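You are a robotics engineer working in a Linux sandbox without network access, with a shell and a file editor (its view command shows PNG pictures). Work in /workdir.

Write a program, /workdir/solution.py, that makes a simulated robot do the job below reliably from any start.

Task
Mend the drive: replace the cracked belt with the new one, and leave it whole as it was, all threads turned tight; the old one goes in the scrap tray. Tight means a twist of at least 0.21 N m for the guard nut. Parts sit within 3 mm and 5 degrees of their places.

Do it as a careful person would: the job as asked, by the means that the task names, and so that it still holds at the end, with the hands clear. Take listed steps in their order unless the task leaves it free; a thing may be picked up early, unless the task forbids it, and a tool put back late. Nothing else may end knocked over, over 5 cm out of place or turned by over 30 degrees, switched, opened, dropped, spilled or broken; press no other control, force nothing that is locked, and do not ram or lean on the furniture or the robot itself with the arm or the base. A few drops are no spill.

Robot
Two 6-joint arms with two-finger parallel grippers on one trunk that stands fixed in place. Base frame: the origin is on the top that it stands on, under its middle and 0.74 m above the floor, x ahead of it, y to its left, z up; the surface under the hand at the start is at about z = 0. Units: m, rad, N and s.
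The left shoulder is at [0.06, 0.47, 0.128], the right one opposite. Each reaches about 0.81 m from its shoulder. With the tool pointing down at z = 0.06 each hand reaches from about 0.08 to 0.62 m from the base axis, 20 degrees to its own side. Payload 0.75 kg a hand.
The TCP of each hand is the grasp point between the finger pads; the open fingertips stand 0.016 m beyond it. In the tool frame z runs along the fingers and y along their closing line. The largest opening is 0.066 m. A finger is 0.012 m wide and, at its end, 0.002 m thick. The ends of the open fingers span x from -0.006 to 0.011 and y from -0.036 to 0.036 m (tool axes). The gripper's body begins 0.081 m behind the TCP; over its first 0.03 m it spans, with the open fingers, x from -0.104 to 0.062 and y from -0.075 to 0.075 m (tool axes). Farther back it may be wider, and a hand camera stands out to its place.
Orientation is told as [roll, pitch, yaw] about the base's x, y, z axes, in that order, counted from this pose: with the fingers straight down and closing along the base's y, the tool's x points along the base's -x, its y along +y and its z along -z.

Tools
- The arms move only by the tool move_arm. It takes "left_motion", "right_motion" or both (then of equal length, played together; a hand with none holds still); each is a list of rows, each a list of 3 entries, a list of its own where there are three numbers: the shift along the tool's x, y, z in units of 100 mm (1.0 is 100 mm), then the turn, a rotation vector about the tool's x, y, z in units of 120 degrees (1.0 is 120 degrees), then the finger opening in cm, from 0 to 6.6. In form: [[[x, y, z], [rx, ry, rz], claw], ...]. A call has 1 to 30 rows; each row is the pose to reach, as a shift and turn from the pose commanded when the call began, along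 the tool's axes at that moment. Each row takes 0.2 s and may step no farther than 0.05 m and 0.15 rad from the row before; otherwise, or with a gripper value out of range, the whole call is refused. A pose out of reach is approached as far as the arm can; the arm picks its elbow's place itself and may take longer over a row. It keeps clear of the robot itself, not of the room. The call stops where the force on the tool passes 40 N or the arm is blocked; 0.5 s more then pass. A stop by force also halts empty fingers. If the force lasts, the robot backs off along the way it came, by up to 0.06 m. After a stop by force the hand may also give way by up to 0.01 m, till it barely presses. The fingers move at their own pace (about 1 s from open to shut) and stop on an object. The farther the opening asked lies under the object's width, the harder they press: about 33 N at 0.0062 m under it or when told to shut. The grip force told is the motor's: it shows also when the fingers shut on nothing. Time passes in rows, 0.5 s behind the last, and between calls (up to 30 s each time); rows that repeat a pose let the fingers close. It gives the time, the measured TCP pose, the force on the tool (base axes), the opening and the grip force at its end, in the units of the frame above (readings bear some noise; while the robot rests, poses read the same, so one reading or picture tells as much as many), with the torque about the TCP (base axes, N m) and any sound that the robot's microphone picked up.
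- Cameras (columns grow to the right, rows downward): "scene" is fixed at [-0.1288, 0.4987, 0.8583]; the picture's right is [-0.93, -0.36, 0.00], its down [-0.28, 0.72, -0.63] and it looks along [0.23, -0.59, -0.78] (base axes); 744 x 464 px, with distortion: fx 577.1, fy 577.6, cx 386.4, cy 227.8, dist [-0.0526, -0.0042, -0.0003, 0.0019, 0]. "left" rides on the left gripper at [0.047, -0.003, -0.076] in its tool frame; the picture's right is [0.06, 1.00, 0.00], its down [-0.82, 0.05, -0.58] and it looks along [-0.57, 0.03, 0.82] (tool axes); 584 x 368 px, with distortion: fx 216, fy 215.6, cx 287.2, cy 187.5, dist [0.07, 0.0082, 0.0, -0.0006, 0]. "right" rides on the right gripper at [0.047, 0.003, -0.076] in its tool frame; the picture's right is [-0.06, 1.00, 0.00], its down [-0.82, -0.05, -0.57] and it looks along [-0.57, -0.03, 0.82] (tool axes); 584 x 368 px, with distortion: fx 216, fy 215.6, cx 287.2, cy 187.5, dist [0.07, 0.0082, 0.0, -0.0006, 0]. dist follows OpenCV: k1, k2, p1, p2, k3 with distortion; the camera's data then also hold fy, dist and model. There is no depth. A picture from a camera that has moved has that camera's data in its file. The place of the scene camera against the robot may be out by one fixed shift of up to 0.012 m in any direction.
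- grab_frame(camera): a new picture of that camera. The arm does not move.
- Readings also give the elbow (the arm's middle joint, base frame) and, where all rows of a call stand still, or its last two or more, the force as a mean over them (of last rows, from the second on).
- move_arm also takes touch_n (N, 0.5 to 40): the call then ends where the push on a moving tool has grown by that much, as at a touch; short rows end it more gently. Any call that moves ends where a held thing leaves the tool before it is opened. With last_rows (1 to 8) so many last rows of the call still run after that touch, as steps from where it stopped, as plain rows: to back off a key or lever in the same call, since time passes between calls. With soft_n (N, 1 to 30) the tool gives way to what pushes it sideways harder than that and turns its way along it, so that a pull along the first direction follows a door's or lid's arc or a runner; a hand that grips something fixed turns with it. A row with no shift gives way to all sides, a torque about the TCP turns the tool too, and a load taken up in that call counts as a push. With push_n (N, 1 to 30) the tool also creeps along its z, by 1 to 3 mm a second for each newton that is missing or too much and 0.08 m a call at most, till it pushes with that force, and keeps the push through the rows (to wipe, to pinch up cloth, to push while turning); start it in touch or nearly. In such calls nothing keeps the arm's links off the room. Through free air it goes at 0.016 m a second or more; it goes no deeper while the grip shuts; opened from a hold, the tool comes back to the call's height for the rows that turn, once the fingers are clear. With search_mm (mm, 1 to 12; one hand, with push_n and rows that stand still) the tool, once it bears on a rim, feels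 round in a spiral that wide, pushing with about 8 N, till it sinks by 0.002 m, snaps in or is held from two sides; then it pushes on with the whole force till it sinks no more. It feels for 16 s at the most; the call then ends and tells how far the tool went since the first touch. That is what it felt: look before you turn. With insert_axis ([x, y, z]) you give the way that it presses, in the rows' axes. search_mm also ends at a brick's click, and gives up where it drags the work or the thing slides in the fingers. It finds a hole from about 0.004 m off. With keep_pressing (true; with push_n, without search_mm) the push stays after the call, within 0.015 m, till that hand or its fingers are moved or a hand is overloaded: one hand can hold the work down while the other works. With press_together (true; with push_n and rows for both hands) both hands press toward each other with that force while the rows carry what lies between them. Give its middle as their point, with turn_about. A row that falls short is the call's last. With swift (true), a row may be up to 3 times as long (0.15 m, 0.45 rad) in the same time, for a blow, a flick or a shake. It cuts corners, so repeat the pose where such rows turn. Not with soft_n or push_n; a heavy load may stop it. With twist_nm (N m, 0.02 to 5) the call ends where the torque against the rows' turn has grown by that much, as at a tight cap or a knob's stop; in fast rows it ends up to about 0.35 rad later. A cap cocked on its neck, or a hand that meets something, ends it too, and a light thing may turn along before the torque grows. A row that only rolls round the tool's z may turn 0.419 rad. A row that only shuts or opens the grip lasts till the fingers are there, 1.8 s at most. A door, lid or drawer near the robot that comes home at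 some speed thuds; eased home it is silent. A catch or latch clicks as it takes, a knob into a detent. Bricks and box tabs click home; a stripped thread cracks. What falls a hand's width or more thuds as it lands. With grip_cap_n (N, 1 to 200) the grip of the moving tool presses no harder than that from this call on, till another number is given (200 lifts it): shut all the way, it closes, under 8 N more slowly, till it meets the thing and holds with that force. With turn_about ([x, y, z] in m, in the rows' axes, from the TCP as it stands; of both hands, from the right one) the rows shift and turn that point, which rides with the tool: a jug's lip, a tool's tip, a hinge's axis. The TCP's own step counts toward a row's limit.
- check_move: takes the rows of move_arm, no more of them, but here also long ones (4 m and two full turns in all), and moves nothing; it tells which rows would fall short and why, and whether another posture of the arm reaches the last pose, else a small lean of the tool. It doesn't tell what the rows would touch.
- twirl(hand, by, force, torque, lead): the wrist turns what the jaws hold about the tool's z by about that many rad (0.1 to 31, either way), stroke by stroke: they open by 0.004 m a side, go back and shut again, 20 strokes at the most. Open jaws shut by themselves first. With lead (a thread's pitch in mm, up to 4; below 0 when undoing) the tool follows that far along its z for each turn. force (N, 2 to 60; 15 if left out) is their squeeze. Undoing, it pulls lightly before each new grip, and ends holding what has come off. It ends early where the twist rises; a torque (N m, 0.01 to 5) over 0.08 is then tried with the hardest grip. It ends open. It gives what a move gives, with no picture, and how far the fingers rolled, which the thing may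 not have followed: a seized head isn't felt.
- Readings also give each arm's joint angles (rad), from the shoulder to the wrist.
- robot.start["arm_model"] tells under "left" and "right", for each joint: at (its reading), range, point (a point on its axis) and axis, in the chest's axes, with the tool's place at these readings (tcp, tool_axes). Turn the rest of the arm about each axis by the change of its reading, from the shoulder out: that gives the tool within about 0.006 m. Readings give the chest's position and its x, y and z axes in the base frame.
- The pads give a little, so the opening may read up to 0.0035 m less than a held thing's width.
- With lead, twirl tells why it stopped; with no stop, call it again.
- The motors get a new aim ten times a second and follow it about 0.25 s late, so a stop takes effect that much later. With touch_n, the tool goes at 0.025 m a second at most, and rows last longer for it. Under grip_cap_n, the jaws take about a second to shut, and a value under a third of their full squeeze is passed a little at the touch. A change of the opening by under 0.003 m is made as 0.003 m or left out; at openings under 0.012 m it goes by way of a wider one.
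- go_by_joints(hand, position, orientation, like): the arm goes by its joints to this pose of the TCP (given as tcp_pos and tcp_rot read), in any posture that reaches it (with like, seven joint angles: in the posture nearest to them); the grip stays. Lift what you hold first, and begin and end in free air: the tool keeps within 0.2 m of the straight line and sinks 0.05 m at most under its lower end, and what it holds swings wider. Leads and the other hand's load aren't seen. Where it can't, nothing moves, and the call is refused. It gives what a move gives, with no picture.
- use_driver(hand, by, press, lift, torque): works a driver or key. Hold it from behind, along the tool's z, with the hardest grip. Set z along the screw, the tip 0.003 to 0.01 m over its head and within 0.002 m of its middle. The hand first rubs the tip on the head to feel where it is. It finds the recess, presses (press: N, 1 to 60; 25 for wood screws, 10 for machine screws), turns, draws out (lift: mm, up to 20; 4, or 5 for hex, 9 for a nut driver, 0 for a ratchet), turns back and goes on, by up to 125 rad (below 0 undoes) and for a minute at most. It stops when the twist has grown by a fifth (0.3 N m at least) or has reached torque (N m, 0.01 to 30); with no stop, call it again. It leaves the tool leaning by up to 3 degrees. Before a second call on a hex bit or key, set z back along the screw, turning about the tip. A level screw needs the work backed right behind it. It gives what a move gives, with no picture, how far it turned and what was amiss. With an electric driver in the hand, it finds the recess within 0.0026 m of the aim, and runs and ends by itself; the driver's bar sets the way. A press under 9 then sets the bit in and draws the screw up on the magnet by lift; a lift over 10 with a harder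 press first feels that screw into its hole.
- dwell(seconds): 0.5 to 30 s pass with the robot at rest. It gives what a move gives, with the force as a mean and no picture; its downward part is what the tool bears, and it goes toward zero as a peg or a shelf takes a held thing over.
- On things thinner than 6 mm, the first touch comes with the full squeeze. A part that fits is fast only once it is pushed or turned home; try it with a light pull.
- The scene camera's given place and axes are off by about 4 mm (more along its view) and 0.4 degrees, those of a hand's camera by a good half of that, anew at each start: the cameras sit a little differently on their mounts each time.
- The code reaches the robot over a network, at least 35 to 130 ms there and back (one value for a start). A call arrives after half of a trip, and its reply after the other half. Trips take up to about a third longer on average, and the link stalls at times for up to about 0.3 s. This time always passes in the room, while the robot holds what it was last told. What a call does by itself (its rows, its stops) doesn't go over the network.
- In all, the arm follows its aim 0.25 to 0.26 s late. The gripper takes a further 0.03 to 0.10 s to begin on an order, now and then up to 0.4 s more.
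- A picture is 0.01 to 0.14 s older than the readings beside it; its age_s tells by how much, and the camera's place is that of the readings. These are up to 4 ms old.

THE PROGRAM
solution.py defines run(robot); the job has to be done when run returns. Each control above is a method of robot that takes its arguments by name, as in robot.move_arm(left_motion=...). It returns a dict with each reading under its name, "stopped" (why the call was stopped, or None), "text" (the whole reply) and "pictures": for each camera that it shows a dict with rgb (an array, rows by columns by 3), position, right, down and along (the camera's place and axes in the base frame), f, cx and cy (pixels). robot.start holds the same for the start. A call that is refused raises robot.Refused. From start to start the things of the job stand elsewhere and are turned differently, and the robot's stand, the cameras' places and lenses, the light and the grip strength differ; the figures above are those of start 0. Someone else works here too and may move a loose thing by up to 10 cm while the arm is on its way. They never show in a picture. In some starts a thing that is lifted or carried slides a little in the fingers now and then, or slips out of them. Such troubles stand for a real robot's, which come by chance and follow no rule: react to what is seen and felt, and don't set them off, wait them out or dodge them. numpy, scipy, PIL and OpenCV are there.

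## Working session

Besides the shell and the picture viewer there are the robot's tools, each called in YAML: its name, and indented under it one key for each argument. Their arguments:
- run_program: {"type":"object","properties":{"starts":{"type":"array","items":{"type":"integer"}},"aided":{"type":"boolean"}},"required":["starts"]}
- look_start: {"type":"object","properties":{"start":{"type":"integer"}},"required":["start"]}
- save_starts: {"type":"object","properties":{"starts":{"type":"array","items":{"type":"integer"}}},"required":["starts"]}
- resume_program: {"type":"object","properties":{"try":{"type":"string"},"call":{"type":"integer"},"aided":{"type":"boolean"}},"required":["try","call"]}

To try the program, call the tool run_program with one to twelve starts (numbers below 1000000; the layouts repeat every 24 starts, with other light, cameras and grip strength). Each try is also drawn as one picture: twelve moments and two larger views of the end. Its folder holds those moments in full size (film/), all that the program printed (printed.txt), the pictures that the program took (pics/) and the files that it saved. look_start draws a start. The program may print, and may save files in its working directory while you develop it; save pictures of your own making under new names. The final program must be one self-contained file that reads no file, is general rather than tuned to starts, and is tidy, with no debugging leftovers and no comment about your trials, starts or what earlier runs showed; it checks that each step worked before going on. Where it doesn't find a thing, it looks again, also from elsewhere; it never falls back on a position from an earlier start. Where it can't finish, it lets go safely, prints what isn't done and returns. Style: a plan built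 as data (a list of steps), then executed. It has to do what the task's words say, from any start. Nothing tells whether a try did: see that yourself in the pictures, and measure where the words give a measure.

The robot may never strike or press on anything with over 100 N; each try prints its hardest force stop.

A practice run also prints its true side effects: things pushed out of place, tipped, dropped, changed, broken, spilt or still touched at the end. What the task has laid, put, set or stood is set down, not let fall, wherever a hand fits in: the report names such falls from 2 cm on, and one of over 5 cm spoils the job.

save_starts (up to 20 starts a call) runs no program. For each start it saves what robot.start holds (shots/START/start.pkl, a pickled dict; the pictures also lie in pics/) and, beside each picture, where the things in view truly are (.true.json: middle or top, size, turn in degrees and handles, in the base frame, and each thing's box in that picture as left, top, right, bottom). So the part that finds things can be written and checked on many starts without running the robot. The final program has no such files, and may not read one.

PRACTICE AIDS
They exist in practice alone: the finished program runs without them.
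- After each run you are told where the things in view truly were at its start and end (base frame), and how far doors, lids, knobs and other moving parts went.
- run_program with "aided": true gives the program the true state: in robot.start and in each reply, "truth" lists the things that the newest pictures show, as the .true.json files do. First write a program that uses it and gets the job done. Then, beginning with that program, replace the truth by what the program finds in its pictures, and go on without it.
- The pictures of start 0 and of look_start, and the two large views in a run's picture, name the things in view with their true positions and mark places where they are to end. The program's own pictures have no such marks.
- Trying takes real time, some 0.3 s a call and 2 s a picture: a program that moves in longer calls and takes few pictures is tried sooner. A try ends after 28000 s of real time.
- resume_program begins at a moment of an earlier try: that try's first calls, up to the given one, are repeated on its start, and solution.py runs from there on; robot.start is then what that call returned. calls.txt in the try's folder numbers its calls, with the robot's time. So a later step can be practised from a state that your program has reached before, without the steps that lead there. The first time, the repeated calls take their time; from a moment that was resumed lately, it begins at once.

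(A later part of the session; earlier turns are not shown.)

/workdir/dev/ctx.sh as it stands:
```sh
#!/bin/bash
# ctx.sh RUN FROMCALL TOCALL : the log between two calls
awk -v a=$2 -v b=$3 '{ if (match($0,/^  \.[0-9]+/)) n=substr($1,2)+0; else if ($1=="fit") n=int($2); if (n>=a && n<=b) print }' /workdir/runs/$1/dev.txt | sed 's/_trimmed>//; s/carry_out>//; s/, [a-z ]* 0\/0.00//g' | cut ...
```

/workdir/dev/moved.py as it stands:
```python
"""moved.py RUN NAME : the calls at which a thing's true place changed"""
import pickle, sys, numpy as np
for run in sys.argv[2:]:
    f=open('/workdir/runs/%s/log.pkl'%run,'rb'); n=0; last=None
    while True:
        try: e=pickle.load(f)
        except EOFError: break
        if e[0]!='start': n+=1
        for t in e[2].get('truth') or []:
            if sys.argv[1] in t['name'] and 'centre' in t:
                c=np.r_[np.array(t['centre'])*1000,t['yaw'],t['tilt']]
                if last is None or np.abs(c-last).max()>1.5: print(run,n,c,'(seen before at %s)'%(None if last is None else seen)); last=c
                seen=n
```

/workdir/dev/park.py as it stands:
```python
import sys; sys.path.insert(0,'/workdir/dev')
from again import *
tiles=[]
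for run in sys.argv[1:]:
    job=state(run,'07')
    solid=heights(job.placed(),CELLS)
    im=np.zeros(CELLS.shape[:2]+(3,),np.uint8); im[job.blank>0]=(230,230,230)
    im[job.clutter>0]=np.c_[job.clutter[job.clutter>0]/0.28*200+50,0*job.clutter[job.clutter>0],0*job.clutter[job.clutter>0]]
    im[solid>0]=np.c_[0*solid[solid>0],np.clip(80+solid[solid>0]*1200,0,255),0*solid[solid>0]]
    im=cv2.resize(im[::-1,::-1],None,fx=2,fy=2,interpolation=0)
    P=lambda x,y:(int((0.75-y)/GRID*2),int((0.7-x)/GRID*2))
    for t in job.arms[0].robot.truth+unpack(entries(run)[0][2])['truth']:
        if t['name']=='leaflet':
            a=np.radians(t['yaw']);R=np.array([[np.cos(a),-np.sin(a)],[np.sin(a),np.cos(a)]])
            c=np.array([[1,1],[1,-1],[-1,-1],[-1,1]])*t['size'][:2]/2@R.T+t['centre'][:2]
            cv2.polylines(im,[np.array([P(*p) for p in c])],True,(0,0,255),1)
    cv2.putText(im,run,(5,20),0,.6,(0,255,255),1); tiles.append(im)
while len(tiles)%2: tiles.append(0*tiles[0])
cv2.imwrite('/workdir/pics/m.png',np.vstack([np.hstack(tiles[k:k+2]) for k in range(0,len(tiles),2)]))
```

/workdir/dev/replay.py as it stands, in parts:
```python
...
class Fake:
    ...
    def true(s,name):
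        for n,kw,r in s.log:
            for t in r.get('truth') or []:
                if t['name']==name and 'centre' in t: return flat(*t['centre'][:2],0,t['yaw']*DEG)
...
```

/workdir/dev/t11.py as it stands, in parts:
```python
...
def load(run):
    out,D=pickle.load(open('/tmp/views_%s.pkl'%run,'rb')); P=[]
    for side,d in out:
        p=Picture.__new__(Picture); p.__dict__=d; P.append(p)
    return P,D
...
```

run_program:
  starts: [1,2,3,7,9,15,8,10,14,16,17,18]
  aided: true

```text
start 1: the program ran to its end; ended at 959 s after 490 calls; force stops 0; side effects: none; picture: runs/022_start1/film.png
truly, at the start (base frame, m): large toothed pulley middle [0.12, 0.152, 0.063], turned -90.0 degrees; new belt middle [0.041, -0.27, 0.008], turned 71.0 degrees; belt guard middle [0.12, 0.1, 0.11], turned -90.0 degrees; guard nut middle [0.12, 0.212, 0.117], turned -90.0 degrees; guard nut middle [0.12, -0.012, 0.117], turned -90.0 degrees; cracked belt middle [0.12, 0.101, 0.064], turned -90.0 degrees; scrap tray top [0.195, -0.22, 0.008], turned 90.0 degrees; leaflet middle [0.378, 0.21, 0.133], turned -109.0 degrees; scrap tray middle [0.195, -0.22, 0.023], turned -90.0 degrees
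truly, at the end (base frame, m): large toothed pulley middle [0.12, 0.152, 0.063], turned -89.0 degrees; new belt middle [0.119, 0.102, 0.064], turned -90.0 degrees; belt guard middle [0.121, 0.1, 0.11], turned -90.0 degrees; guard nut middle [0.12, 0.212, 0.117], turned -37.0 degrees; guard nut middle [0.12, -0.012, 0.117], turned 44.0 degrees; cracked belt middle [0.182, -0.222, 0.016], turned -90.0 degrees; scrap tray top [0.195, -0.22, 0.008], turned 90.0 degrees; leaflet middle [0.378, 0.21, 0.133], turned -109.0 degrees; scrap tray middle [0.195, -0.22, 0.023], turned -90.0 degrees; roll of belting middle [0.62, -0.48, 0.02], turned 90.0 degrees
press on the large flange: the large flange is not where it was
The belt is replaced and the drive is whole again.

start 2: the program ran to its end; ended at 903 s after 474 calls; force stops 0; side effects: none; picture: runs/022_start2/film.png
truly, at the start (base frame, m): large toothed pulley middle [0.18, -0.152, 0.063], turned 90.0 degrees; small toothed pulley middle [0.18, -0.04, 0.063], turned 90.0 degrees; new belt middle [0.273, 0.191, 0.008], turned 85.0 degrees; belt guard middle [0.18, -0.1, 0.11], turned 90.0 degrees; large pulley flange middle [0.18, -0.152, 0.082], turned 90.0 degrees; guard nut middle [0.18, -0.212, 0.117], turned 90.0 degrees; guard nut middle [0.18, 0.012, 0.117], turned 90.0 degrees; cracked belt middle [0.18, -0.101, 0.064], turned 90.0 degrees; scrap tray top [0.105, 0.22, 0.008], turned -90.0 degrees; scrap tray middle [0.105, 0.22, 0.023], turned 90.0 degrees
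truly, at the end (base frame, m): large toothed pulley middle [0.18, -0.152, 0.063], turned 90.0 degrees; small toothed pulley middle [0.18, -0.04, 0.063], turned 92.0 degrees; new belt middle [0.18, -0.102, 0.064], turned 90.0 degrees; belt guard middle [0.181, -0.101, 0.11], turned 90.0 degrees; large pulley flange middle [0.18, -0.152, 0.082], turned 90.0 degrees; guard nut middle [0.18, -0.212, 0.117], turned -150.0 degrees; small pulley flange middle [0.18, -0.04, 0.082], turned 105.0 degrees; guard nut middle [0.18, 0.012, 0.117], turned -154.0 degrees; cracked belt middle [0.118, 0.221, 0.016], turned 91.0 degrees; scrap tray top [0.105, 0.22, 0.008], turned -90.0 degrees; scrap tray middle [0.105, 0.22, 0.023], turned 90.0 degrees
The belt is replaced and the drive is whole again.

start 3: the program ran to its end; ended at 1066 s after 602 calls; force stops 0; side effects: none; picture: runs/022_start3/film.png
truly, at the start (base frame, m): large toothed pulley middle [0.12, 0.152, 0.063], turned -90.0 degrees; small toothed pulley middle [0.12, 0.04, 0.063], turned -90.0 degrees; new belt middle [0.018, -0.237, 0.008], turned -22.0 degrees; belt guard middle [0.12, 0.1, 0.11], turned -90.0 degrees; large pulley flange middle [0.12, 0.152, 0.082], turned -90.0 degrees; guard nut middle [0.12, 0.212, 0.117], turned -90.0 degrees; small pulley flange middle [0.12, 0.04, 0.082], turned -90.0 degrees; guard nut middle [0.12, -0.012, 0.117], turned -90.0 degrees; cracked belt middle [0.12, 0.101, 0.064], turned -90.0 degrees; leaflet middle [0.351, 0.177, 0.133], turned -74.0 degrees; scrap tray middle [0.195, -0.22, 0.023], turned -90.0 degrees
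truly, at the end (base frame, m): large toothed pulley middle [0.12, 0.152, 0.063], turned -99.0 degrees; small toothed pulley middle [0.12, 0.04, 0.063], turned -105.0 degrees; new belt middle [0.12, 0.102, 0.064], turned -90.0 degrees; belt guard middle [0.12, 0.101, 0.11], turned -90.0 degrees; large pulley flange middle [0.12, 0.152, 0.082], turned -90.0 degrees; guard nut middle [0.12, 0.212, 0.117], turned 96.0 degrees; small pulley flange middle [0.12, 0.04, 0.082], turned -90.0 degrees; guard nut middle [0.12, -0.012, 0.117], turned 9.0 degrees; cracked belt middle [0.183, -0.218, 0.016], turned -90.0 degrees; scrap tray middle [0.195, -0.22, 0.023], turned -90.0 degrees; leaflet middle [0.419, 0.135, 0.133], turned -92.0 degrees; roll of belting middle [0.62, -0.48, 0.02], turned 90.0 degrees
screw the second nut tight: the second nut is not tight
screw the second nut tight: the second nut is not tight
screw the second nut tight: the second nut is not tight
screw the second nut tight: the second nut is not tight
The belt is replaced and the drive is whole again.

start 7: the program ran to its end; ended at 892 s after 476 calls; force stops 0; side effects: none; picture: runs/022_start7/film.png
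truly, at the start (base frame, m): large toothed pulley middle [0.13, -0.152, 0.063], turned 90.0 degrees; small toothed pulley middle [0.13, -0.04, 0.063], turned 90.0 degrees; new belt middle [0.215, 0.1, 0.008], turned 91.0 degrees; belt guard middle [0.13, -0.1, 0.11], turned 90.0 degrees; large pulley flange middle [0.13, -0.152, 0.082], turned 90.0 degrees; guard nut middle [0.13, -0.212, 0.117], turned 90.0 degrees; small pulley flange middle [0.13, -0.04, 0.082], turned 90.0 degrees; guard nut middle [0.13, 0.012, 0.117], turned 90.0 degrees; cracked belt middle [0.13, -0.101, 0.064], turned 90.0 degrees; scrap tray top [0.055, 0.22, 0.008], turned -90.0 degrees; scrap tray middle [0.055, 0.22, 0.023], turned 90.0 degrees
truly, at the end (base frame, m): large toothed pulley middle [0.13, -0.152, 0.063], turned 89.0 degrees; small toothed pulley middle [0.13, -0.04, 0.063], turned 97.0 degrees; new belt middle [0.131, -0.102, 0.064], turned 90.0 degrees; belt guard middle [0.131, -0.1, 0.11], turned 90.0 degrees; guard nut middle [0.13, -0.212, 0.117], turned -68.0 degrees; small pulley flange middle [0.13, -0.04, 0.082], turned 89.0 degrees; guard nut middle [0.13, 0.012, 0.117], turned -135.0 degrees; cracked belt middle [0.077, 0.223, 0.016], turned 90.0 degrees; scrap tray top [0.063, 0.22, 0.008], turned -90.0 degrees
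The belt is replaced and the drive is whole again.

start 9: the program ran to its end; ended at 918 s after 486 calls; force stops 0; side effects: none; picture: runs/022_start9/film.png
truly, at the start (base frame, m): large toothed pulley middle [0.12, 0.152, 0.063], turned -90.0 degrees; small toothed pulley middle [0.12, 0.04, 0.063], turned -90.0 degrees; new belt middle [0.019, -0.214, 0.008], turned 153.0 degrees; belt guard middle [0.12, 0.1, 0.11], turned -90.0 degrees; large pulley flange middle [0.12, 0.152, 0.082], turned -90.0 degrees; guard nut middle [0.12, 0.212, 0.117], turned -90.0 degrees; small pulley flange middle [0.12, 0.04, 0.082], turned -90.0 degrees; guard nut middle [0.12, -0.012, 0.117], turned -90.0 degrees; cracked belt middle [0.12, 0.101, 0.064], turned -90.0 degrees; scrap tray top [0.195, -0.22, 0.008], turned 90.0 degrees; leaflet middle [0.411, 0.06, 0.133], turned -92.0 degrees; scrap tray middle [0.195, -0.22, 0.023], turned -90.0 degrees
truly, at the end (base frame, m): large toothed pulley middle [0.12, 0.152, 0.063], turned -90.0 degrees; small toothed pulley middle [0.12, 0.04, 0.063], turned -84.0 degrees; new belt middle [0.12, 0.102, 0.064], turned -90.0 degrees; belt guard middle [0.12, 0.1, 0.11], turned -90.0 degrees; large pulley flange middle [0.12, 0.152, 0.082], turned -90.0 degrees; guard nut middle [0.12, 0.212, 0.117], turned 64.0 degrees; small pulley flange middle [0.12, 0.04, 0.082], turned -90.0 degrees; guard nut middle [0.12, -0.012, 0.117], turned 45.0 degrees; cracked belt middle [0.175, -0.223, 0.016], turned -90.0 degrees; scrap tray top [0.188, -0.221, 0.008], turned 89.0 degrees; scrap tray middle [0.188, -0.221, 0.023], turned -91.0 degrees; roll of belting middle [0.62, -0.48, 0.02], turned 90.0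 degrees
The belt is replaced and the drive is whole again.

start 15: the program ran to its end; ended at 927 s after 477 calls; force stops 0; side effects: none; picture: runs/022_start15/film.png
truly, at the start (base frame, m): large toothed pulley middle [0.12, 0.152, 0.063], turned -90.0 degrees; small toothed pulley middle [0.12, 0.04, 0.063], turned -90.0 degrees; new belt middle [0.018, -0.171, 0.008], turned 100.0 degrees; belt guard middle [0.12, 0.1, 0.11], turned -90.0 degrees; large pulley flange middle [0.12, 0.152, 0.082], turned -90.0 degrees; guard nut middle [0.12, 0.212, 0.117], turned -90.0 degrees; small pulley flange middle [0.12, 0.04, 0.082], turned -90.0 degrees; guard nut middle [0.12, -0.012, 0.117], turned -90.0 degrees; cracked belt middle [0.12, 0.101, 0.064], turned -90.0 degrees; leaflet middle [0.401, 0.224, 0.133], turned -100.0 degrees; scrap tray middle [0.195, -0.22, 0.023], turned -90.0 degrees
truly, at the end (base frame, m): large toothed pulley middle [0.12, 0.152, 0.063], turned -91.0 degrees; small toothed pulley middle [0.12, 0.04, 0.063], turned -86.0 degrees; new belt middle [0.12, 0.102, 0.064], turned -90.0 degrees; belt guard middle [0.121, 0.099, 0.11], turned -90.0 degrees; large pulley flange middle [0.12, 0.152, 0.082], turned -90.0 degrees; guard nut middle [0.12, 0.212, 0.117], turned 82.0 degrees; small pulley flange middle [0.12, 0.04, 0.082], turned -90.0 degrees; guard nut middle [0.12, -0.012, 0.117], turned 79.0 degrees; cracked belt middle [0.182, -0.219, 0.016], turned -89.0 degrees; leaflet middle [0.401, 0.224, 0.133], turned -100.0 degrees; scrap tray middle [0.195, -0.22, 0.023], turned -90.0 degrees; roll of belting middle [0.62, -0.48, 0.02], turned 90.0 degrees
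The belt is replaced and the drive is whole again.

start 8: the program ran to its end; ended at 928 s after 498 calls; force stops 0; side effects: none; picture: runs/022_start8/film.png
truly, at the start (base frame, m): large toothed pulley middle [0.12, 0.152, 0.063], turned -90.0 degrees; small toothed pulley middle [0.12, 0.04, 0.063], turned -90.0 degrees; new belt middle [0.032, -0.178, 0.008], turned -80.0 degrees; belt guard middle [0.12, 0.1, 0.11], turned -90.0 degrees; large pulley flange middle [0.12, 0.152, 0.082], turned -90.0 degrees; guard nut middle [0.12, 0.212, 0.117], turned -90.0 degrees; small pulley flange middle [0.12, 0.04, 0.082], turned -90.0 degrees; guard nut middle [0.12, -0.012, 0.117], turned -90.0 degrees; cracked belt middle [0.12, 0.101, 0.064], turned -90.0 degrees; scrap tray top [0.195, -0.22, 0.008], turned 90.0 degrees; leaflet middle [0.447, 0.209, 0.133], turned -95.0 degrees; scrap tray middle [0.195, -0.22, 0.023], turned -90.0 degrees
truly, at the end (base frame, m): large toothed pulley middle [0.12, 0.152, 0.063], turned -89.0 degrees; small toothed pulley middle [0.12, 0.04, 0.063], turned -89.0 degrees; new belt middle [0.119, 0.102, 0.064], turned -90.0 degrees; belt guard middle [0.12, 0.101, 0.11], turned -90.0 degrees; large pulley flange middle [0.12, 0.152, 0.082], turned -75.0 degrees; guard nut middle [0.12, 0.212, 0.117], turned 24.0 degrees; small pulley flange middle [0.12, 0.04, 0.082], turned 37.0 degrees; guard nut middle [0.12, -0.012, 0.117], turned 136.0 degrees; cracked belt middle [0.181, -0.221, 0.016], turned -90.0 degrees; scrap tray top [0.195, -0.22, 0.008], turned 90.0 degrees; leaflet middle [0.447, 0.209, 0.133], turned -95.0 degrees; scrap tray middle [0.195, -0.22, 0.023], turned -90.0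 degrees; roll of belting middle [0.62, -0.48, 0.02], turned 90.0 degrees
press on the small flange: the small flange is not where it was
The belt is replaced and the drive is whole again.

start 10: the program ran to its end; ended at 939 s after 550 calls; force stops 0; side effects: none; picture: runs/022_start10/film.png
truly, at the start (base frame, m): large toothed pulley middle [0.12, 0.152, 0.063], turned -90.0 degrees; small toothed pulley middle [0.12, 0.04, 0.063], turned -90.0 degrees; new belt middle [0.048, -0.264, 0.008], turned -93.0 degrees; belt guard middle [0.12, 0.1, 0.11], turned -90.0 degrees; large pulley flange middle [0.12, 0.152, 0.082], turned -90.0 degrees; guard nut middle [0.12, 0.212, 0.117], turned -90.0 degrees; small pulley flange middle [0.12, 0.04, 0.082], turned -90.0 degrees; guard nut middle [0.12, -0.012, 0.117], turned -90.0 degrees; cracked belt middle [0.12, 0.101, 0.064], turned -90.0 degrees; scrap tray top [0.195, -0.22, 0.008], turned 90.0 degrees; scrap tray middle [0.195, -0.22, 0.023], turned -90.0 degrees; leaflet middle [0.505, -0.019, 0.133], turned -73.0 degrees
truly, at the end (base frame, m): large toothed pulley middle [0.12, 0.152, 0.063], turned -90.0 degrees; small toothed pulley middle [0.12, 0.04, 0.063], turned -92.0 degrees; new belt middle [0.12, 0.102, 0.064], turned -90.0 degrees; belt guard middle [0.12, 0.1, 0.11], turned -90.0 degrees; large pulley flange middle [0.12, 0.152, 0.082], turned -119.0 degrees; guard nut middle [0.12, 0.212, 0.117], turned 86.0 degrees; small pulley flange middle [0.12, 0.04, 0.082], turned -60.0 degrees; guard nut middle [0.12, -0.012, 0.117], turned 141.0 degrees; cracked belt middle [0.175, -0.22, 0.016], turned -90.0 degrees; scrap tray top [0.189, -0.22, 0.008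], turned 90.0 degrees; scrap tray middle [0.189, -0.22, 0.023], turned -90.0 degrees; roll of belting middle [0.62, -0.48, 0.02], turned 90.0 degrees
fit the new belt: the fingers did not get hold of the new belt
The belt is replaced and the drive is whole again.

start 14: the program ran to its end; ended at 1021 s after 606 calls; force stops 0; side effects: none; picture: runs/022_start14/film.png
truly, at the start (base frame, m): large toothed pulley middle [0.18, -0.152, 0.063], turned 90.0 degrees; small toothed pulley middle [0.18, -0.04, 0.063], turned 90.0 degrees; new belt middle [0.273, -0.007, 0.008], turned -78.0 degrees; belt guard middle [0.18, -0.1, 0.11], turned 90.0 degrees; large pulley flange middle [0.18, -0.152, 0.082], turned 90.0 degrees; guard nut middle [0.18, -0.212, 0.117], turned 90.0 degrees; small pulley flange middle [0.18, -0.04, 0.082], turned 90.0 degrees; guard nut middle [0.18, 0.012, 0.117], turned 90.0 degrees; cracked belt middle [0.18, -0.101, 0.064], turned 90.0 degrees; scrap tray top [0.105, 0.22, 0.008], turned -90.0 degrees; scrap tray middle [0.105, 0.22, 0.023], turned 90.0 degrees
truly, at the end (base frame, m): large toothed pulley middle [0.18, -0.152, 0.063], turned 90.0 degrees; small toothed pulley middle [0.18, -0.04, 0.063], turned 101.0 degrees; new belt middle [0.181, -0.102, 0.064], turned 90.0 degrees; belt guard middle [0.18, -0.101, 0.11], turned 89.0 degrees; large pulley flange middle [0.18, -0.152, 0.082], turned 90.0 degrees; guard nut middle [0.18, -0.212, 0.117], turned -166.0 degrees; small pulley flange middle [0.18, -0.04, 0.082], turned 60.0 degrees; guard nut middle [0.18, 0.012, 0.117], turned -87.0 degrees; cracked belt middle [0.115, 0.223, 0.016], turned 90.0 degrees; scrap tray top [0.104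, 0.221, 0.008], turned -90.0 degrees; scrap tray middle [0.104, 0.221, 0.023], turned 90.0 degrees
screw the second nut tight: the second nut is not tight
The belt is replaced and the drive is whole again.

start 16: the program ran to its end; ended at 1003 s after 549 calls; force stops 0; side effects: none; picture: runs/022_start16/film.png
truly, at the start (base frame, m): new belt middle [0.239, 0.073, 0.008], turned 70.0 degrees; belt guard middle [0.13, -0.1, 0.11], turned 90.0 degrees; guard nut middle [0.13, -0.212, 0.117], turned 90.0 degrees; guard nut middle [0.13, 0.012, 0.117], turned 90.0 degrees; scrap tray top [0.055, 0.22, 0.008], turned -90.0 degrees; scrap tray middle [0.055, 0.22, 0.023], turned 90.0 degrees
truly, at the end (base frame, m): large toothed pulley middle [0.13, -0.152, 0.063], turned 85.0 degrees; new belt middle [0.13, -0.101, 0.064], turned 89.0 degrees; belt guard middle [0.131, -0.101, 0.11], turned 90.0 degrees; guard nut middle [0.13, -0.212, 0.117], turned -169.0 degrees; guard nut middle [0.13, 0.012, 0.117], turned 121.0 degrees; cracked belt middle [0.067, 0.223, 0.016], turned 90.0 degrees; scrap tray top [0.055, 0.22, 0.008], turned -90.0 degrees
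press on the large flange: the large flange is not where it was
The belt is replaced and the drive is whole again.

start 17: the program ran to its end; ended at 1038 s after 560 calls; force stops 0; side effects: none; picture: runs/022_start17/film.png
truly, at the start (base frame, m): new belt middle [0.218, 0.13, 0.008], turned 100.0 degrees; belt guard middle [0.13, -0.1, 0.11], turned 90.0 degrees; guard nut middle [0.13, -0.212, 0.117], turned 90.0 degrees; guard nut middle [0.13, 0.012, 0.117], turned 90.0 degrees; scrap tray top [0.055, 0.22, 0.008], turned -90.0 degrees; scrap tray middle [0.055, 0.22, 0.023], turned 90.0 degrees
truly, at the end (base frame, m): large toothed pulley middle [0.13, -0.152, 0.063], turned 92.0 degrees; new belt middle [0.131, -0.102, 0.064], turned 90.0 degrees; belt guard middle [0.13, -0.1, 0.11], turned 90.0 degrees; guard nut middle [0.13, -0.212, 0.117], turned -144.0 degrees; guard nut middle [0.13, 0.012, 0.117], turned -130.0 degrees; cracked belt middle [0.067, 0.221, 0.016], turned 90.0 degrees; scrap tray top [0.055, 0.22, 0.008], turned -90.0 degrees
The belt is replaced and the drive is whole again.

start 18: the program ran to its end; ended at 1112 s after 637 calls; force stops 0; side effects: none; picture: runs/022_start18/film.png
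truly, at the start (base frame, m): large toothed pulley middle [0.12, 0.152, 0.063], turned -90.0 degrees; small toothed pulley middle [0.12, 0.04, 0.063], turned -90.0 degrees; new belt middle [0.022, -0.276, 0.008], turned 142.0 degrees; belt guard middle [0.12, 0.1, 0.11], turned -90.0 degrees; large pulley flange middle [0.12, 0.152, 0.082], turned -90.0 degrees; guard nut middle [0.12, 0.212, 0.117], turned -90.0 degrees; small pulley flange middle [0.12, 0.04, 0.082], turned -90.0 degrees; guard nut middle [0.12, -0.012, 0.117], turned -90.0 degrees; cracked belt middle [0.12, 0.101, 0.064], turned -90.0 degrees; scrap tray top [0.195, -0.22, 0.008], turned 90.0 degrees; leaflet middle [0.378, 0.198, 0.133], turned -85.0 degrees; scrap tray middle [0.195, -0.22, 0.023], turned -90.0 degrees
truly, at the end (base frame, m): large toothed pulley middle [0.12, 0.152, 0.063], turned -88.0 degrees; small toothed pulley middle [0.12, 0.04, 0.063], turned -91.0 degrees; new belt middle [0.12, 0.102, 0.064], turned -90.0 degrees; belt guard middle [0.12, 0.1, 0.11], turned -90.0 degrees; large pulley flange middle [0.12, 0.152, 0.082], turned -64.0 degrees; guard nut middle [0.12, 0.212, 0.117], turned 35.0 degrees; small pulley flange middle [0.12, 0.04, 0.082], turned -112.0 degrees; guard nut middle [0.12, -0.012, 0.117], turned 104.0 degrees; cracked belt middle [0.184, -0.22, 0.016], turned -90.0 degrees; scrap tray top [0.195, -0.22, 0.008], turned 90.0 degrees; leaflet middle [0.378, 0.198, 0.133], turned -85.0 degrees; scrap tray middle [0.195, -0.22, 0.023], turned -90.0 degrees; roll of belting middle [0.62, -0.48, 0.02], turned 90.0 degrees
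put on the guard: the guard has left the fingers
screw the first nut tight: the first nut is not tight
The belt is replaced and the drive is whole again.
```

```bash
cd /workdir; python3 dev/moved.py leaflet 022_start3; python3 dev/moved.py "scrap tray" 022_start7 022_start9 022_start10; for r in 3 14 18 10 1 8 16; do echo "--- $r"; grep -E "^(== |!! )" runs/022_start$r/dev.txt | grep -v "t taken" | cut -c1-110 | tr '\n' ';' | sed 's/== //g'; echo; done
```

```text
022_start3 0 [351. 177. 133. -74.   0.] (seen before at None)
022_start3 139 [405. 176. 133. -87.   0.] (seen before at 138)
022_start3 141 [423. 170. 133. -91.   0.] (seen before at 140)
022_start3 174 [419. 135. 133. -92.   0.] (seen before at 173)
022_start7 0 [ 55. 220.  23.  90.   0.] (seen before at None)
022_start7 203 [ 63. 219.  23.  90.   0.] (seen before at 202)
022_start9 0 [ 195. -220.   23.  -90.    0.] (seen before at None)
022_start9 227 [ 188. -221.   23.  -91.    0.] (seen before at 226)
022_start10 0 [ 195. -220.   23.  -90.    0.] (seen before at None)
022_start10 204 [ 189. -220.   23.  -90.    0.] (seen before at 203)
--- 3
00 look over the table (call 0, 0 s);01 take off the first nut (call 40, 124 s);02 take off the second nut (call 82, 217 s);03 take off the guard (call 123, 311 s);04 look at the pulleys (call 150, 353 s);05 take off the large flange (call 152, 360 s);06 take off the small flange (call 173, 397 s);07 put the cracked belt in the scrap tray (call 204, 447 s);08 fit the new belt (call 230, 486 s);09 press on the large flange (call 267, 534 s);10 press on the small flange (call 298, 582 s);11 put on the guard (call 347, 649 s);12 screw the first nut tight (call 383, 701 s);13 screw the second nut tight (call 446, 817 s);!! TROUBLE screw the second nut tight the second nut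 is not tight;recover (call 502);13 screw the second nut tight (call 506, 937 s);!! TROUBLE screw the second nut tight the second nut is not tight;recover (call 527);13 screw the second nut tight (call 530, 968 s);!! TROUBLE screw the second nut tight the second nut is not tight;recover (call 551);13 screw the second nut tight (call 554, 998 s);!! TROUBLE screw the second nut tight the second nut is not tight;recover (call 576);13 screw the second nut tight (call 579, 1032 s);14 take the hands away (call 600, 1057 s);end (call 602, 1066 s);
--- 14
00 look over the table (call 0, 0 s);01 take off the first nut (call 40, 122 s);02 take off the second nut (call 80, 221 s);03 take off the guard (call 127, 318 s);04 look at the pulleys (call 149, 351 s);05 take off the large flange (call 151, 355 s);06 take off the small flange (call 171, 386 s);07 put the cracked belt in the scrap tray (call 191, 419 s);08 fit the new belt (call 217, 461 s);09 press on the large flange (call 260, 524 s);10 press on the small flange (call 288, 561 s);11 put on the guard (call 327, 611 s);12 screw the first nut tight (call 352, 646 s);13 screw the second nut tight (call 431, 780 s);!! TROUBLE screw the second nut tight the second nut is not tight;recover (call 576);13 screw the second nut tight (call 580, 980 s);14 take the hands away (call 603, 1011 s);end (call 606, 1021 s);
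--- 18
00 look over the table (call 0, 0 s);01 take off the first nut (call 40, 128 s);02 take off the second nut (call 87, 236 s);03 take off the guard (call 133, 339 s);04 look at the pulleys (call 162, 383 s);05 take off the large flange (call 164, 387 s);06 take off the small flange (call 187, 425 s);07 put the cracked belt in the scrap tray (call 218, 474 s);08 fit the new belt (call 243, 513 s);09 press on the large flange (call 283, 570 s);10 press on the small flange (call 315, 620 s);11 put on the guard (call 353, 677 s);!! TROUBLE put on the guard the guard has left the fingers;recover (call 361);11 put on the guard (call 364, 696 s);12 screw the first nut tight (call 397, 743 s);!! TROUBLE screw the first nut tight the first nut is not tight;recover (call 549);12 screw the first nut tight (call 552, 959 s);13 screw the second nut tight (call 576, 988 s);14 take the hands away (call 635, 1106 s);end (call 637, 1112 s);
--- 10
00 look over the table (call 0, 0 s);01 take off the first nut (call 40, 126 s);02 take off the second nut (call 84, 224 s);03 take off the guard (call 123, 313 s);04 look at the pulleys (call 143, 344 s);05 take off the large flange (call 145, 348 s);06 take off the small flange (call 165, 380 s);07 put the cracked belt in the scrap tray (call 185, 411 s);08 fit the new belt (call 206, 444 s);!! TROUBLE fit the new belt the fingers did not get hold of the new belt;recover (call 235);08 fit the new belt (call 239, 476 s);09 press on the large flange (call 278, 521 s);10 press on the small flange (call 312, 570 s);11 put on the guard (call 345, 613 s);12 screw the first nut tight (call 375, 653 s);13 screw the second nut tight (call 494, 826 s);14 take the hands away (call 548, 932 s);end (call 550, 939 s);
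--- 1
00 look over the table (call 0, 0 s);01 take off the first nut (call 40, 128 s);02 take off the second nut (call 82, 229 s);03 take off the guard (call 126, 332 s);04 look at the pulleys (call 145, 364 s);05 take off the large flange (call 147, 368 s);06 take off the small flange (call 167, 404 s);07 put the cracked belt in the scrap tray (call 191, 448 s);08 fit the new belt (call 219, 490 s);09 press on the large flange (call 259, 548 s);!! TROUBLE press on the large flange the large flange is not where it was;recover (call 262);09 press on the large flange (call 266, 565 s);10 press on the small flange (call 305, 620 s);11 put on the guard (call 340, 673 s);12 screw the first nut tight (call 369, 713 s);13 screw the second nut tight (call 434, 838 s);14 take the hands away (call 488, 952 s);end (call 490, 959 s);
--- 8
00 look over the table (call 0, 0 s);01 take off the first nut (call 40, 128 s);02 take off the second nut (call 81, 222 s);03 take off the guard (call 123, 323 s);04 look at the pulleys (call 148, 362 s);05 take off the large flange (call 150, 366 s);06 take off the small flange (call 170, 397 s);07 put the cracked belt in the scrap tray (call 192, 429 s);08 fit the new belt (call 217, 469 s);09 press on the large flange (call 258, 518 s);10 press on the small flange (call 288, 562 s);!! TROUBLE press on the small flange the small flange is not where it was;recover (call 290);10 press on the small flange (call 295, 576 s);11 put on the guard (call 331, 633 s);12 screw the first nut tight (call 366, 677 s);13 screw the second nut tight (call 437, 805 s);14 take the hands away (call 496, 921 s);end (call 498, 928 s);
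--- 16
00 look over the table (call 0, 0 s);01 take off the first nut (call 40, 124 s);02 take off the second nut (call 78, 224 s);03 take off the guard (call 117, 316 s);04 look at the pulleys (call 136, 347 s);05 take off the large flange (call 138, 352 s);06 take off the small flange (call 157, 382 s);07 put the cracked belt in the scrap tray (call 178, 422 s);08 fit the new belt (call 205, 468 s);09 press on the large flange (call 243, 522 s);!! TROUBLE press on the large flange the large flange is not where it was;recover (call 245);09 press on the large flange (call 248, 532 s);10 press on the small flange (call 282, 578 s);11 put on the guard (call 320, 640 s);12 screw the first nut tight (call 360, 690 s);13 screw the second nut tight (call 416, 803 s);14 take the hands away (call 546, 994 s);end (call 549, 1003 s);
```

```bash
cd /workdir && dev/ctx.sh 022_start3 123 176 200 | grep -v "    fit" | cut -c1-190; python3 dev/park.py 022_start3 022_start1 022_start15 022_start18; ls runs/022_start3/pics | head -100 | tr '\n' ' '
```

```text
    look 1.00 arm [-0.2 -0.4 -0.8  0.  -0.1 -0.1] second nut err[-5.2  0.5  0. ] 0.0 tilt 0/0.0
   cpu 10.7
== 03 take off the guard (call 123, 311 s)
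  .124 316s reach_for>travel l rows 11 [119.2  95.3 162.9] F [-0.9, 3.6, -2.0] Tz 0.01 gap 35.6 
    look 0.81 arm [-0.1  0.2  0.2  0.1  0.1 -0. ] guard err[-5.1 -0.4 -0.1] -0.1 tilt 0/0.0 off[-0.3  0.2 -0.1  0.   0.  -0. ]
  .126 317s take>reach_for l rows 3 [116.8  95.4 147.3] F [-0.4, 0.0, 2.2] Tz 0.02 gap 35.6 
  .127 319s take>reach_for l rows 6 [116.1  93.4 127.1] F [0.0, -0.4, 2.6] Tz 0.01 gap 35.6 
  .128 320s trim l rows 2 [116.6  94.4 126.2] F [1.5, -1.1, 1.9] Tz 0.01 gap 35.6 
  .129 321s trim l rows 2 [116.3  94.2 125.1] F [-0.2, -2.7, 6.0] Tz 0.01 gap 35.7 
  .130 322s trim l rows 2 [116.4  94.1 125.1] F [-0.8, -5.1, 4.8] Tz 0.01 gap 35.7 
  .131 323s trim l rows 2 [117.3  94.4 125.4] F [-0.3, -2.8, 0.0] Tz -0.01 gap 35.7 
  .132 324s trim l rows 2 [120.6  95.4 125.5] F [0.9, -3.2, -0.7] Tz 0.0 gap 35.6 
  .133 325s trim l rows 2 [117.9  95.7 127.1] F [0.8, -4.9, -0.6] Tz -0.05 gap 35.6 
    trim True [-1.5 -1.2 -1.9  0.4  0.2 -0.2] -> [ 0.3  1.1 -1.9  0.5  0.1  0.3]
    look 0.90 arm [-0.1  0.2  0.3 -0.1  0.1 -0.1] guard err[-5.1 -0.4 -0.1] -0.1 tilt 0/0.0 off[-0.3  0.2 -0.1  0.   0.  -0. ]
  .135 326s pick_up>set_claw l rows 1 [117.8  95.9 128. ] F [1.0, -3.8, 0.4] Tz -0.01 gap 13.6 
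  .136 329s take>pick_up l rows 11 [117.3  96.8 163.6] F [1.2, -0.6, -5.7] Tz 0.02 gap 13.6 
    look 0.91 arm [0. 0. 0. 0. 0. 0.] guard err[-4.5 -0.8 -0.4] -0.3 tilt 1/0.7 off[ 0.6  0.7 35.6  0.3 -0.7 -0.1]
== 03t taken (call 137)
  .138 338s set_down>travel l rows 15 [256.1 320.7 312.2] F [3.3, -2.3, -0.9] Tz 0.04 gap 13.6 
  .139 341s set_down>travel l rows 15 [302.5 509.5  69. ] F [0.3, -0.5, 4.0] Tz -0.07 gap 13.8 
    look 1.00 arm [0. 0. 0. 0. 0. 0.] guard err[-2.8 -0.2  0.4] 0.3 tilt 15/15.2
  .141 343s park>set_down l rows 6 [305.9 506.9  44. ] F [-4.5, 1.4, -2.2] Tz -0.1 gap 13.6 
  .142 344s set_down>sink l rows 3 [303.7 508.4  38.9] F [0.5, -0.2, -0.6] Tz 0.06 gap 13.6 
  .143 346s set_down>sink l rows 3 [303.1 509.2  37.1] F [0.4, -0.6, 0.5] Tz 0.03 gap 13.6 
  .144 347s set_down>sink l rows 3 [303.4 508.9  36.2] F [-2.3, -1.1, 7.2] Tz 0.03 gap 13.6 
  .145 348s set_down>sink l rows 3 [303.4 508.9  36.1] F [-2.7, -1.2, 12.4] Tz 0.05 gap 13.6 
  .146 349s let_go>relax l rows 2 [303.4 508.9  36.1] F [-1.8, 0.2, 9.9] Tz 0.04 gap 13.6 
  .147 350s let_go>relax l rows 2 [303.4 508.9  36.2] F [0.5, 0.5, 2.1] Tz -0.07 gap 13.6 
  .148 351s open_and_rise>set_claw l rows 1 [303.4 508.9  36.3] F [-0.6, -0.5, -0.1] Tz -0.01 gap 35.6 
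  .149 353s let_go>open_and_rise l rows 7 [300.9 508.8  70.4] F [-1.7, -0.1, -3.6] Tz -0.05 gap 35.6 
    look 0.99 arm [ 0.1 -0.  -0.6 -0.1 -0.2  0. ] guard err[-2.4 -1.1 -0. ] 0.1 tilt 0/0.0
   cpu 8.2
== 04 look at the pulleys (call 150, 353 s)
  .151 360s inspect_pulleys>travel l rows 21 [104.  190.5 175.3] F [0.0, 0.0, 2.2] Tz 0.01 gap 35.6 
    look 0.00 arm [0. 0. 0. 0. 0. 0.] large flange err[-5.1  7.9 -0. ] 0.0 tilt 0/0.0 off[0. 0. 0. 0. 0. 0.]|small flange err[-4.8  7.9 -0. ] 0.0 tilt 0/0.0 off[0. 0. 0. 0. 0. 0.]
    look 0.97 arm [ 0.4 -0.4 -0.1  0.2  0.1  0.1] large flange err[-5.  -0.6  0.1] 0.0 tilt 0/0.0 off[ 0.6 -0.1  0.1  0.   0.   0. ]|small flange err[-5.2 -0.1  0. ] 0.0 tilt 0/0.0 off[ 0.1 
   cpu 3.3
== 05 take off the large flange (call 152, 360 s)
  .153 365s reach_for>travel l rows 5 [117.7 148.2 130.1] F [-0.3, 0.2, 2.7] Tz 0.02 gap 39.6 
    look 1.00 arm [-0.2  0.2 -0.3 -0.1  0.1 -0. ] large flange err[-5.  -0.6  0.1] 0.0 tilt 0/0.0 off[ 0.5 -0.1  0.1 -0.   0.   0. ]
  .155 367s take>reach_for l rows 3 [118.1 147.2 116.1] F [-0.7, -1.2, 1.9] Tz 0.02 gap 39.6 
  .156 369s take>reach_for l rows 6 [118.7 146.5  96.8] F [0.9, -0.3, 1.9] Tz 0.0 gap 39.6 
    trim True [ 1.   0.2 -1.1  0.2 -0.1  0. ] -> [ 1.   0.2 -1.1  0.2 -0.1  0. ]
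    look 0.95 arm [-0.1  0.6  0.1 -0.1 -0.1 -0.1] large flange err[-4.9 -0.5  0.1] 0.0 tilt 0/0.0 off[ 0.3 -0.1  0.1 -0.   0.   0. ]
  .158 370s pick_up>set_claw l rows 1 [117.6 146.4  96.3] F [-1.0, -1.0, 10.7] Tz 0.05 gap 22.6 
  .159 373s take>pick_up l rows 11 [118.7 147.  137.3] F [0.0, 0.1, -2.8] Tz 0.0 gap 22.6 !! heard: pop
    look 0.98 arm [ 0.2  0.5 -0.1 -0.  -0.   0. ] large flange err[-4.8  0.3  0.2] 0.0 tilt 0/0.1 off[-0.5  1.  41.2  0.1 -0.  14.7]
== 05t taken (call 160)
  .161 382s set_down>travel l rows 16 [343.  330.7 315.4] F [-3.1, 2.4, -4.9] Tz 0.05 gap 22.6 
  .162 386s set_down>travel l rows 15 [442.6 484.8  53.1] F [1.0, -0.5, 2.5] Tz 0.01 gap 22.6 
    look 1.00 arm [0. 0. 0. 0. 0. 0.] large flange err[-3.1 -0.6 -0.4] 0.0 tilt 1/2.7
  .164 388s park>set_down l rows 6 [445.2 484.7  27.3] F [0.7, 0.1, 2.4] Tz 0.0 gap 22.6 
  .165 389s set_down>sink l rows 3 [446.6 485.5  24.1] F [1.1, 0.6, 0.6] Tz 0.01 gap 22.6 
  .166 390s set_down>sink l rows 3 [446.7 485.6  22.5] F [0.3, -0.1, 4.3] Tz 0.04 gap 22.6 
  .167 391s set_down>sink l rows 3 [447.  485.5  22.1] F [0.0, 0.3, 12.2] Tz 0.02 gap 22.6 
  .168 392s let_go>relax l rows 2 [447.  485.5  22.1] F [0.9, 0.6, 9.8] Tz -0.03 gap 22.6 
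  .169 393s let_go>relax l rows 2 [447.  485.5  22.2] F [1.7, 0.6, 5.2] Tz 0.0 gap 22.6 
  .170 394s let_go>relax l rows 2 [446.9 485.5  22.3] F [1.3, 0.9, 3.0] Tz 0.04 gap 22.6 
  .171 395s open_and_rise>set_claw l rows 1 [446.6 486.   22.2] F [0.0, 0.1, 0.8] Tz -0.03 gap 40.5 
  .172 397s let_go>open_and_rise l rows 7 [444.  485.9  52.2] F [-0.5, -0.2, -3.0] Tz -0.03 gap 40.5 
    look 1.00 arm [ 0.1 -0.1  0.8  0.  -0.1 -0. ] large flange err[-2.9 -1.4  0. ] 0.0 tilt 0/0.0
   cpu 8.9
== 06 take off the small flange (call 173, 397 s)
  .174 403s reach_for>travel l rows 15 [354.4 176.4 310. ] F [-3.1, 6.1, -4.5] Tz 0.0 gap 40.5 
  .175 407s reach_for>travel l rows 15 [116.6  36.4 125.1] F [0.3, 0.0, 1.8] Tz 0.0 gap 40.5 
    look 0.98 arm [ 0.1  0.2 -0.4 -0.5 -0.1 -0.1] small flange err[-5.1 -0.5 -0.1] 0.0 tilt 0/0.0 off[ 0.3 -0.  -0.1  0.   0.  -0. ]
000_left.json 000_left.png 000_right.json 000_right.png 000_scene.json 000_scene.png 002_left.json 002_left.png 005_left.json 005_left.png 007_right.json 007_right.png 010_right.json 010_right.png 012_left.json 012_left.png 015_left.json 015_left.png 018_left.json 018_left.png 022_left.json 022_left.png 026_right.json 026_right.png 029_right.json 029_right.png 033_right.json 033_right.png 038_right.json 038_right.png 041_right.json 041_right.png 043_right.json 043_right.png 047_left.json 047_left.png 050_left.json 050_left.png 052_left.json 052_left.png 055_left.json 055_left.png 064_left.json 064_left.png 086_left.json 086_left.png 089_left.json 089_left.png 092_left.json 092_left.png 103_left.json 103_left.png 105_left.json 105_left.png 108_left.json 108_left.png 129_left.json 129_left.png 138_left.json 138_left.png 140_left.json 140_left.png 150_left.json 150_left.png 152_left.json 152_left.png 162_left.json 162_left.png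 165_left.json 165_left.png 169_left.json 169_left.png 179_left.json 179_left.png 182_left.json 182_left.png 184_left.json 184_left.png 187_left.json 187_left.png 190_left.json 190_left.png 194_left.json 194_left.png 204_left.json 204_left.png 208_left.json 208_left.png 219_left.json 219_left.png 222_left.json 222_left.png 226_left.json 226_left.png 237_left.json 237_left.png 241_right.json 241_right.png 249_right.json 249_right.png 
```

View /workdir/runs/022_start3/film.png

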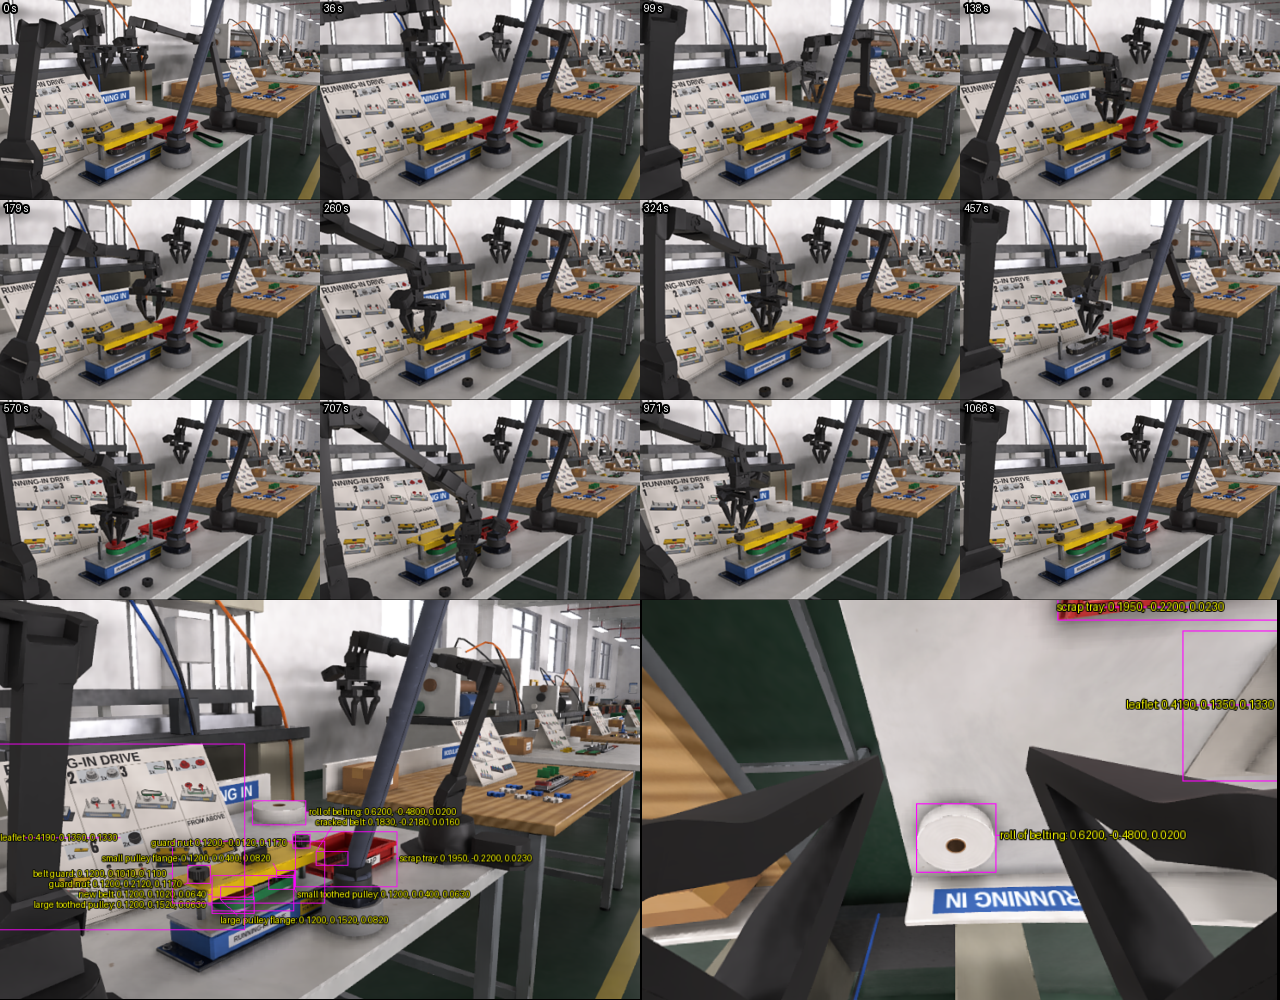

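View /workdir/pics/m.png

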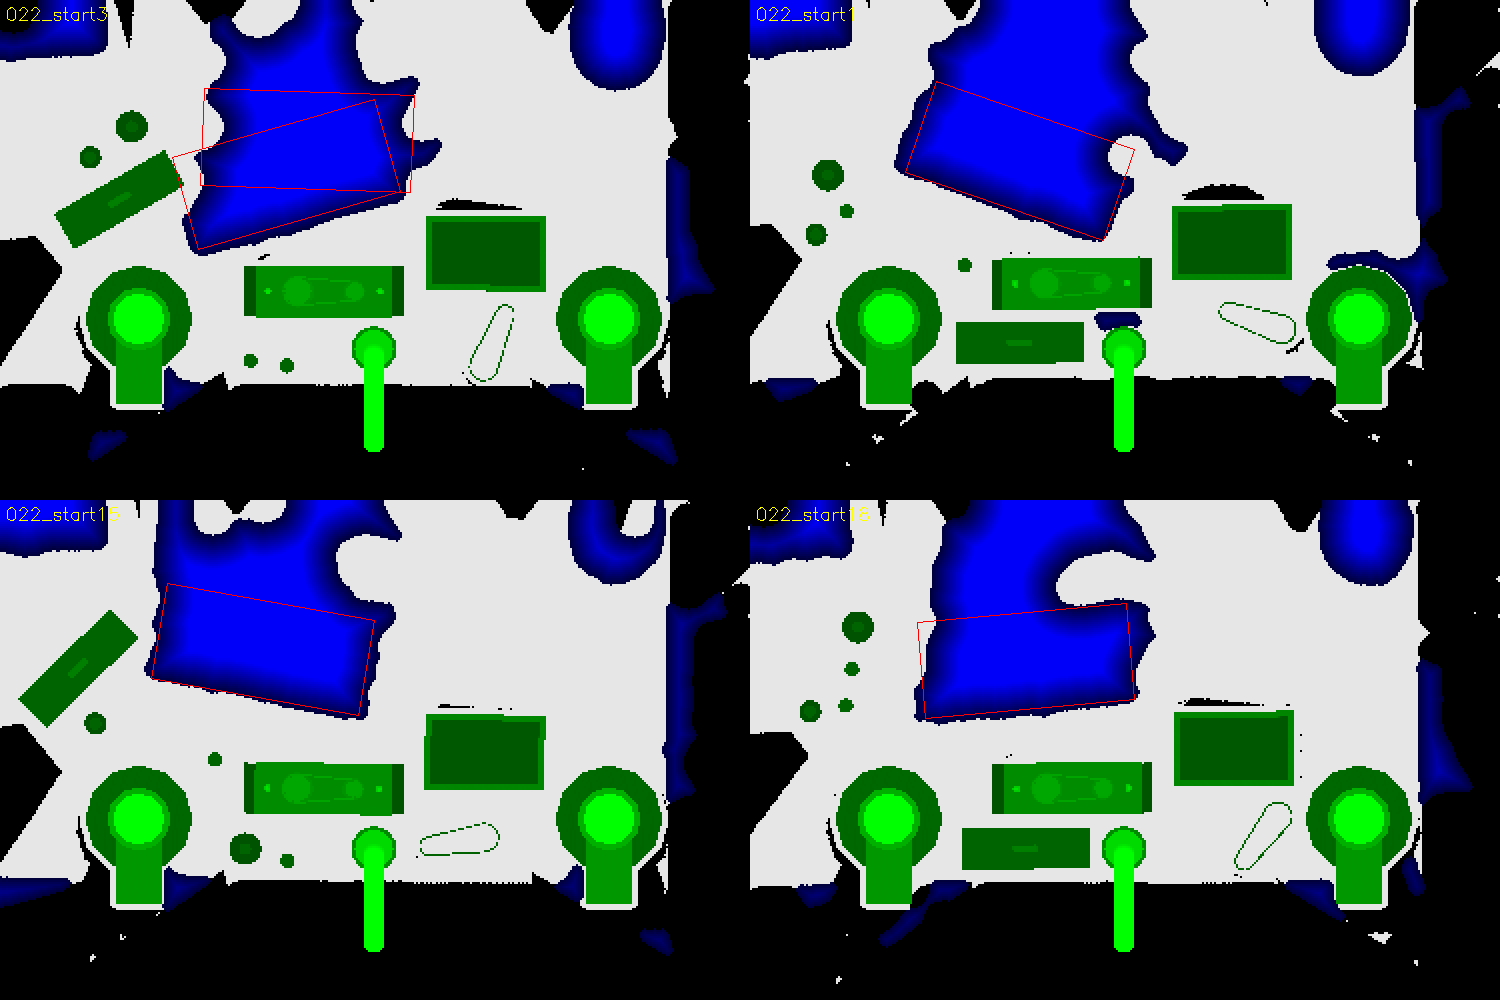

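```bash
cd /workdir && cat dev/park.py dev/moved.py; python3 - <<'E'
import json,glob
for f in sorted(glob.glob('shots/3/pics/*.true.json')+glob.glob('shots/3/*.true.json'))[:3]:
    d=json.load(open(f))
    for t in (d if isinstance(d,list) else d.get('things',d)):
        if 'leaf' in str(t.get('name')): print(f,t)
E
```

```text
import sys; sys.path.insert(0,'/workdir/dev')
from again import *
tiles=[]
for run in sys.argv[1:]:
    job=state(run,'07')
    solid=heights(job.placed(),CELLS)
    im=np.zeros(CELLS.shape[:2]+(3,),np.uint8); im[job.blank>0]=(230,230,230)
    im[job.clutter>0]=np.c_[job.clutter[job.clutter>0]/0.28*200+50,0*job.clutter[job.clutter>0],0*job.clutter[job.clutter>0]]
    im[solid>0]=np.c_[0*solid[solid>0],np.clip(80+solid[solid>0]*1200,0,255),0*solid[solid>0]]
    im=cv2.resize(im[::-1,::-1],None,fx=2,fy=2,interpolation=0)
    P=lambda x,y:(int((0.75-y)/GRID*2),int((0.7-x)/GRID*2))
    for t in job.arms[0].robot.truth+unpack(entries(run)[0][2])['truth']:
        if t['name']=='leaflet':
            a=np.radians(t['yaw']);R=np.array([[np.cos(a),-np.sin(a)],[np.sin(a),np.cos(a)]])
            c=np.array([[1,1],[1,-1],[-1,-1],[-1,1]])*t['size'][:2]/2@R.T+t['centre'][:2]
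            cv2.polylines(im,[np.array([P(*p) for p in c])],True,(0,0,255),1)
    cv2.putText(im,run,(5,20),0,.6,(0,255,255),1); tiles.append(im)
while len(tiles)%2: tiles.append(0*tiles[0])
cv2.imwrite('/workdir/pics/m.png',np.vstack([np.hstack(tiles[k:k+2]) for k in range(0,len(tiles),2)]))
"""moved.py RUN NAME : the calls at which a thing's true place changed"""
import pickle, sys, numpy as np
for run in sys.argv[2:]:
    f=open('/workdir/runs/%s/log.pkl'%run,'rb'); n=0; last=None
    while True:
        try: e=pickle.load(f)
        except EOFError: break
        if e[0]!='start': n+=1
        for t in e[2].get('truth') or []:
            if sys.argv[1] in t['name'] and 'centre' in t:
                c=np.r_[np.array(t['centre'])*1000,t['yaw'],t['tilt']]
                if last is None or np.abs(c-last).max()>1.5: print(run,n,c,'(seen before at %s)'%(None if last is None else seen)); last=c
                seen=n
shots/3/pics/000_left.true.json {'name': 'leaflet', 'centre': [0.351, 0.177, 0.133], 'size': [0.42, 0.193, 0.265], 'yaw': -74.0, 'tilt': 0, 'foot_top_z': [0.0, 0.265], 'box': [149, 2, 622, 367]}
shots/3/pics/000_right.true.json {'name': 'leaflet', 'centre': [0.351, 0.177, 0.133], 'size': [0.42, 0.193, 0.265], 'yaw': -74.0, 'tilt': 0, 'foot_top_z': [0.0, 0.265], 'box': [372, -29, 627, 326]}
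shots/3/pics/000_scene.true.json {'name': 'leaflet', 'centre': [0.351, 0.177, 0.133], 'size': [0.42, 0.193, 0.265], 'yaw': -74.0, 'tilt': 0, 'foot_top_z': [0.0, 0.265], 'box': [-6, 171, 274, 424]}
```

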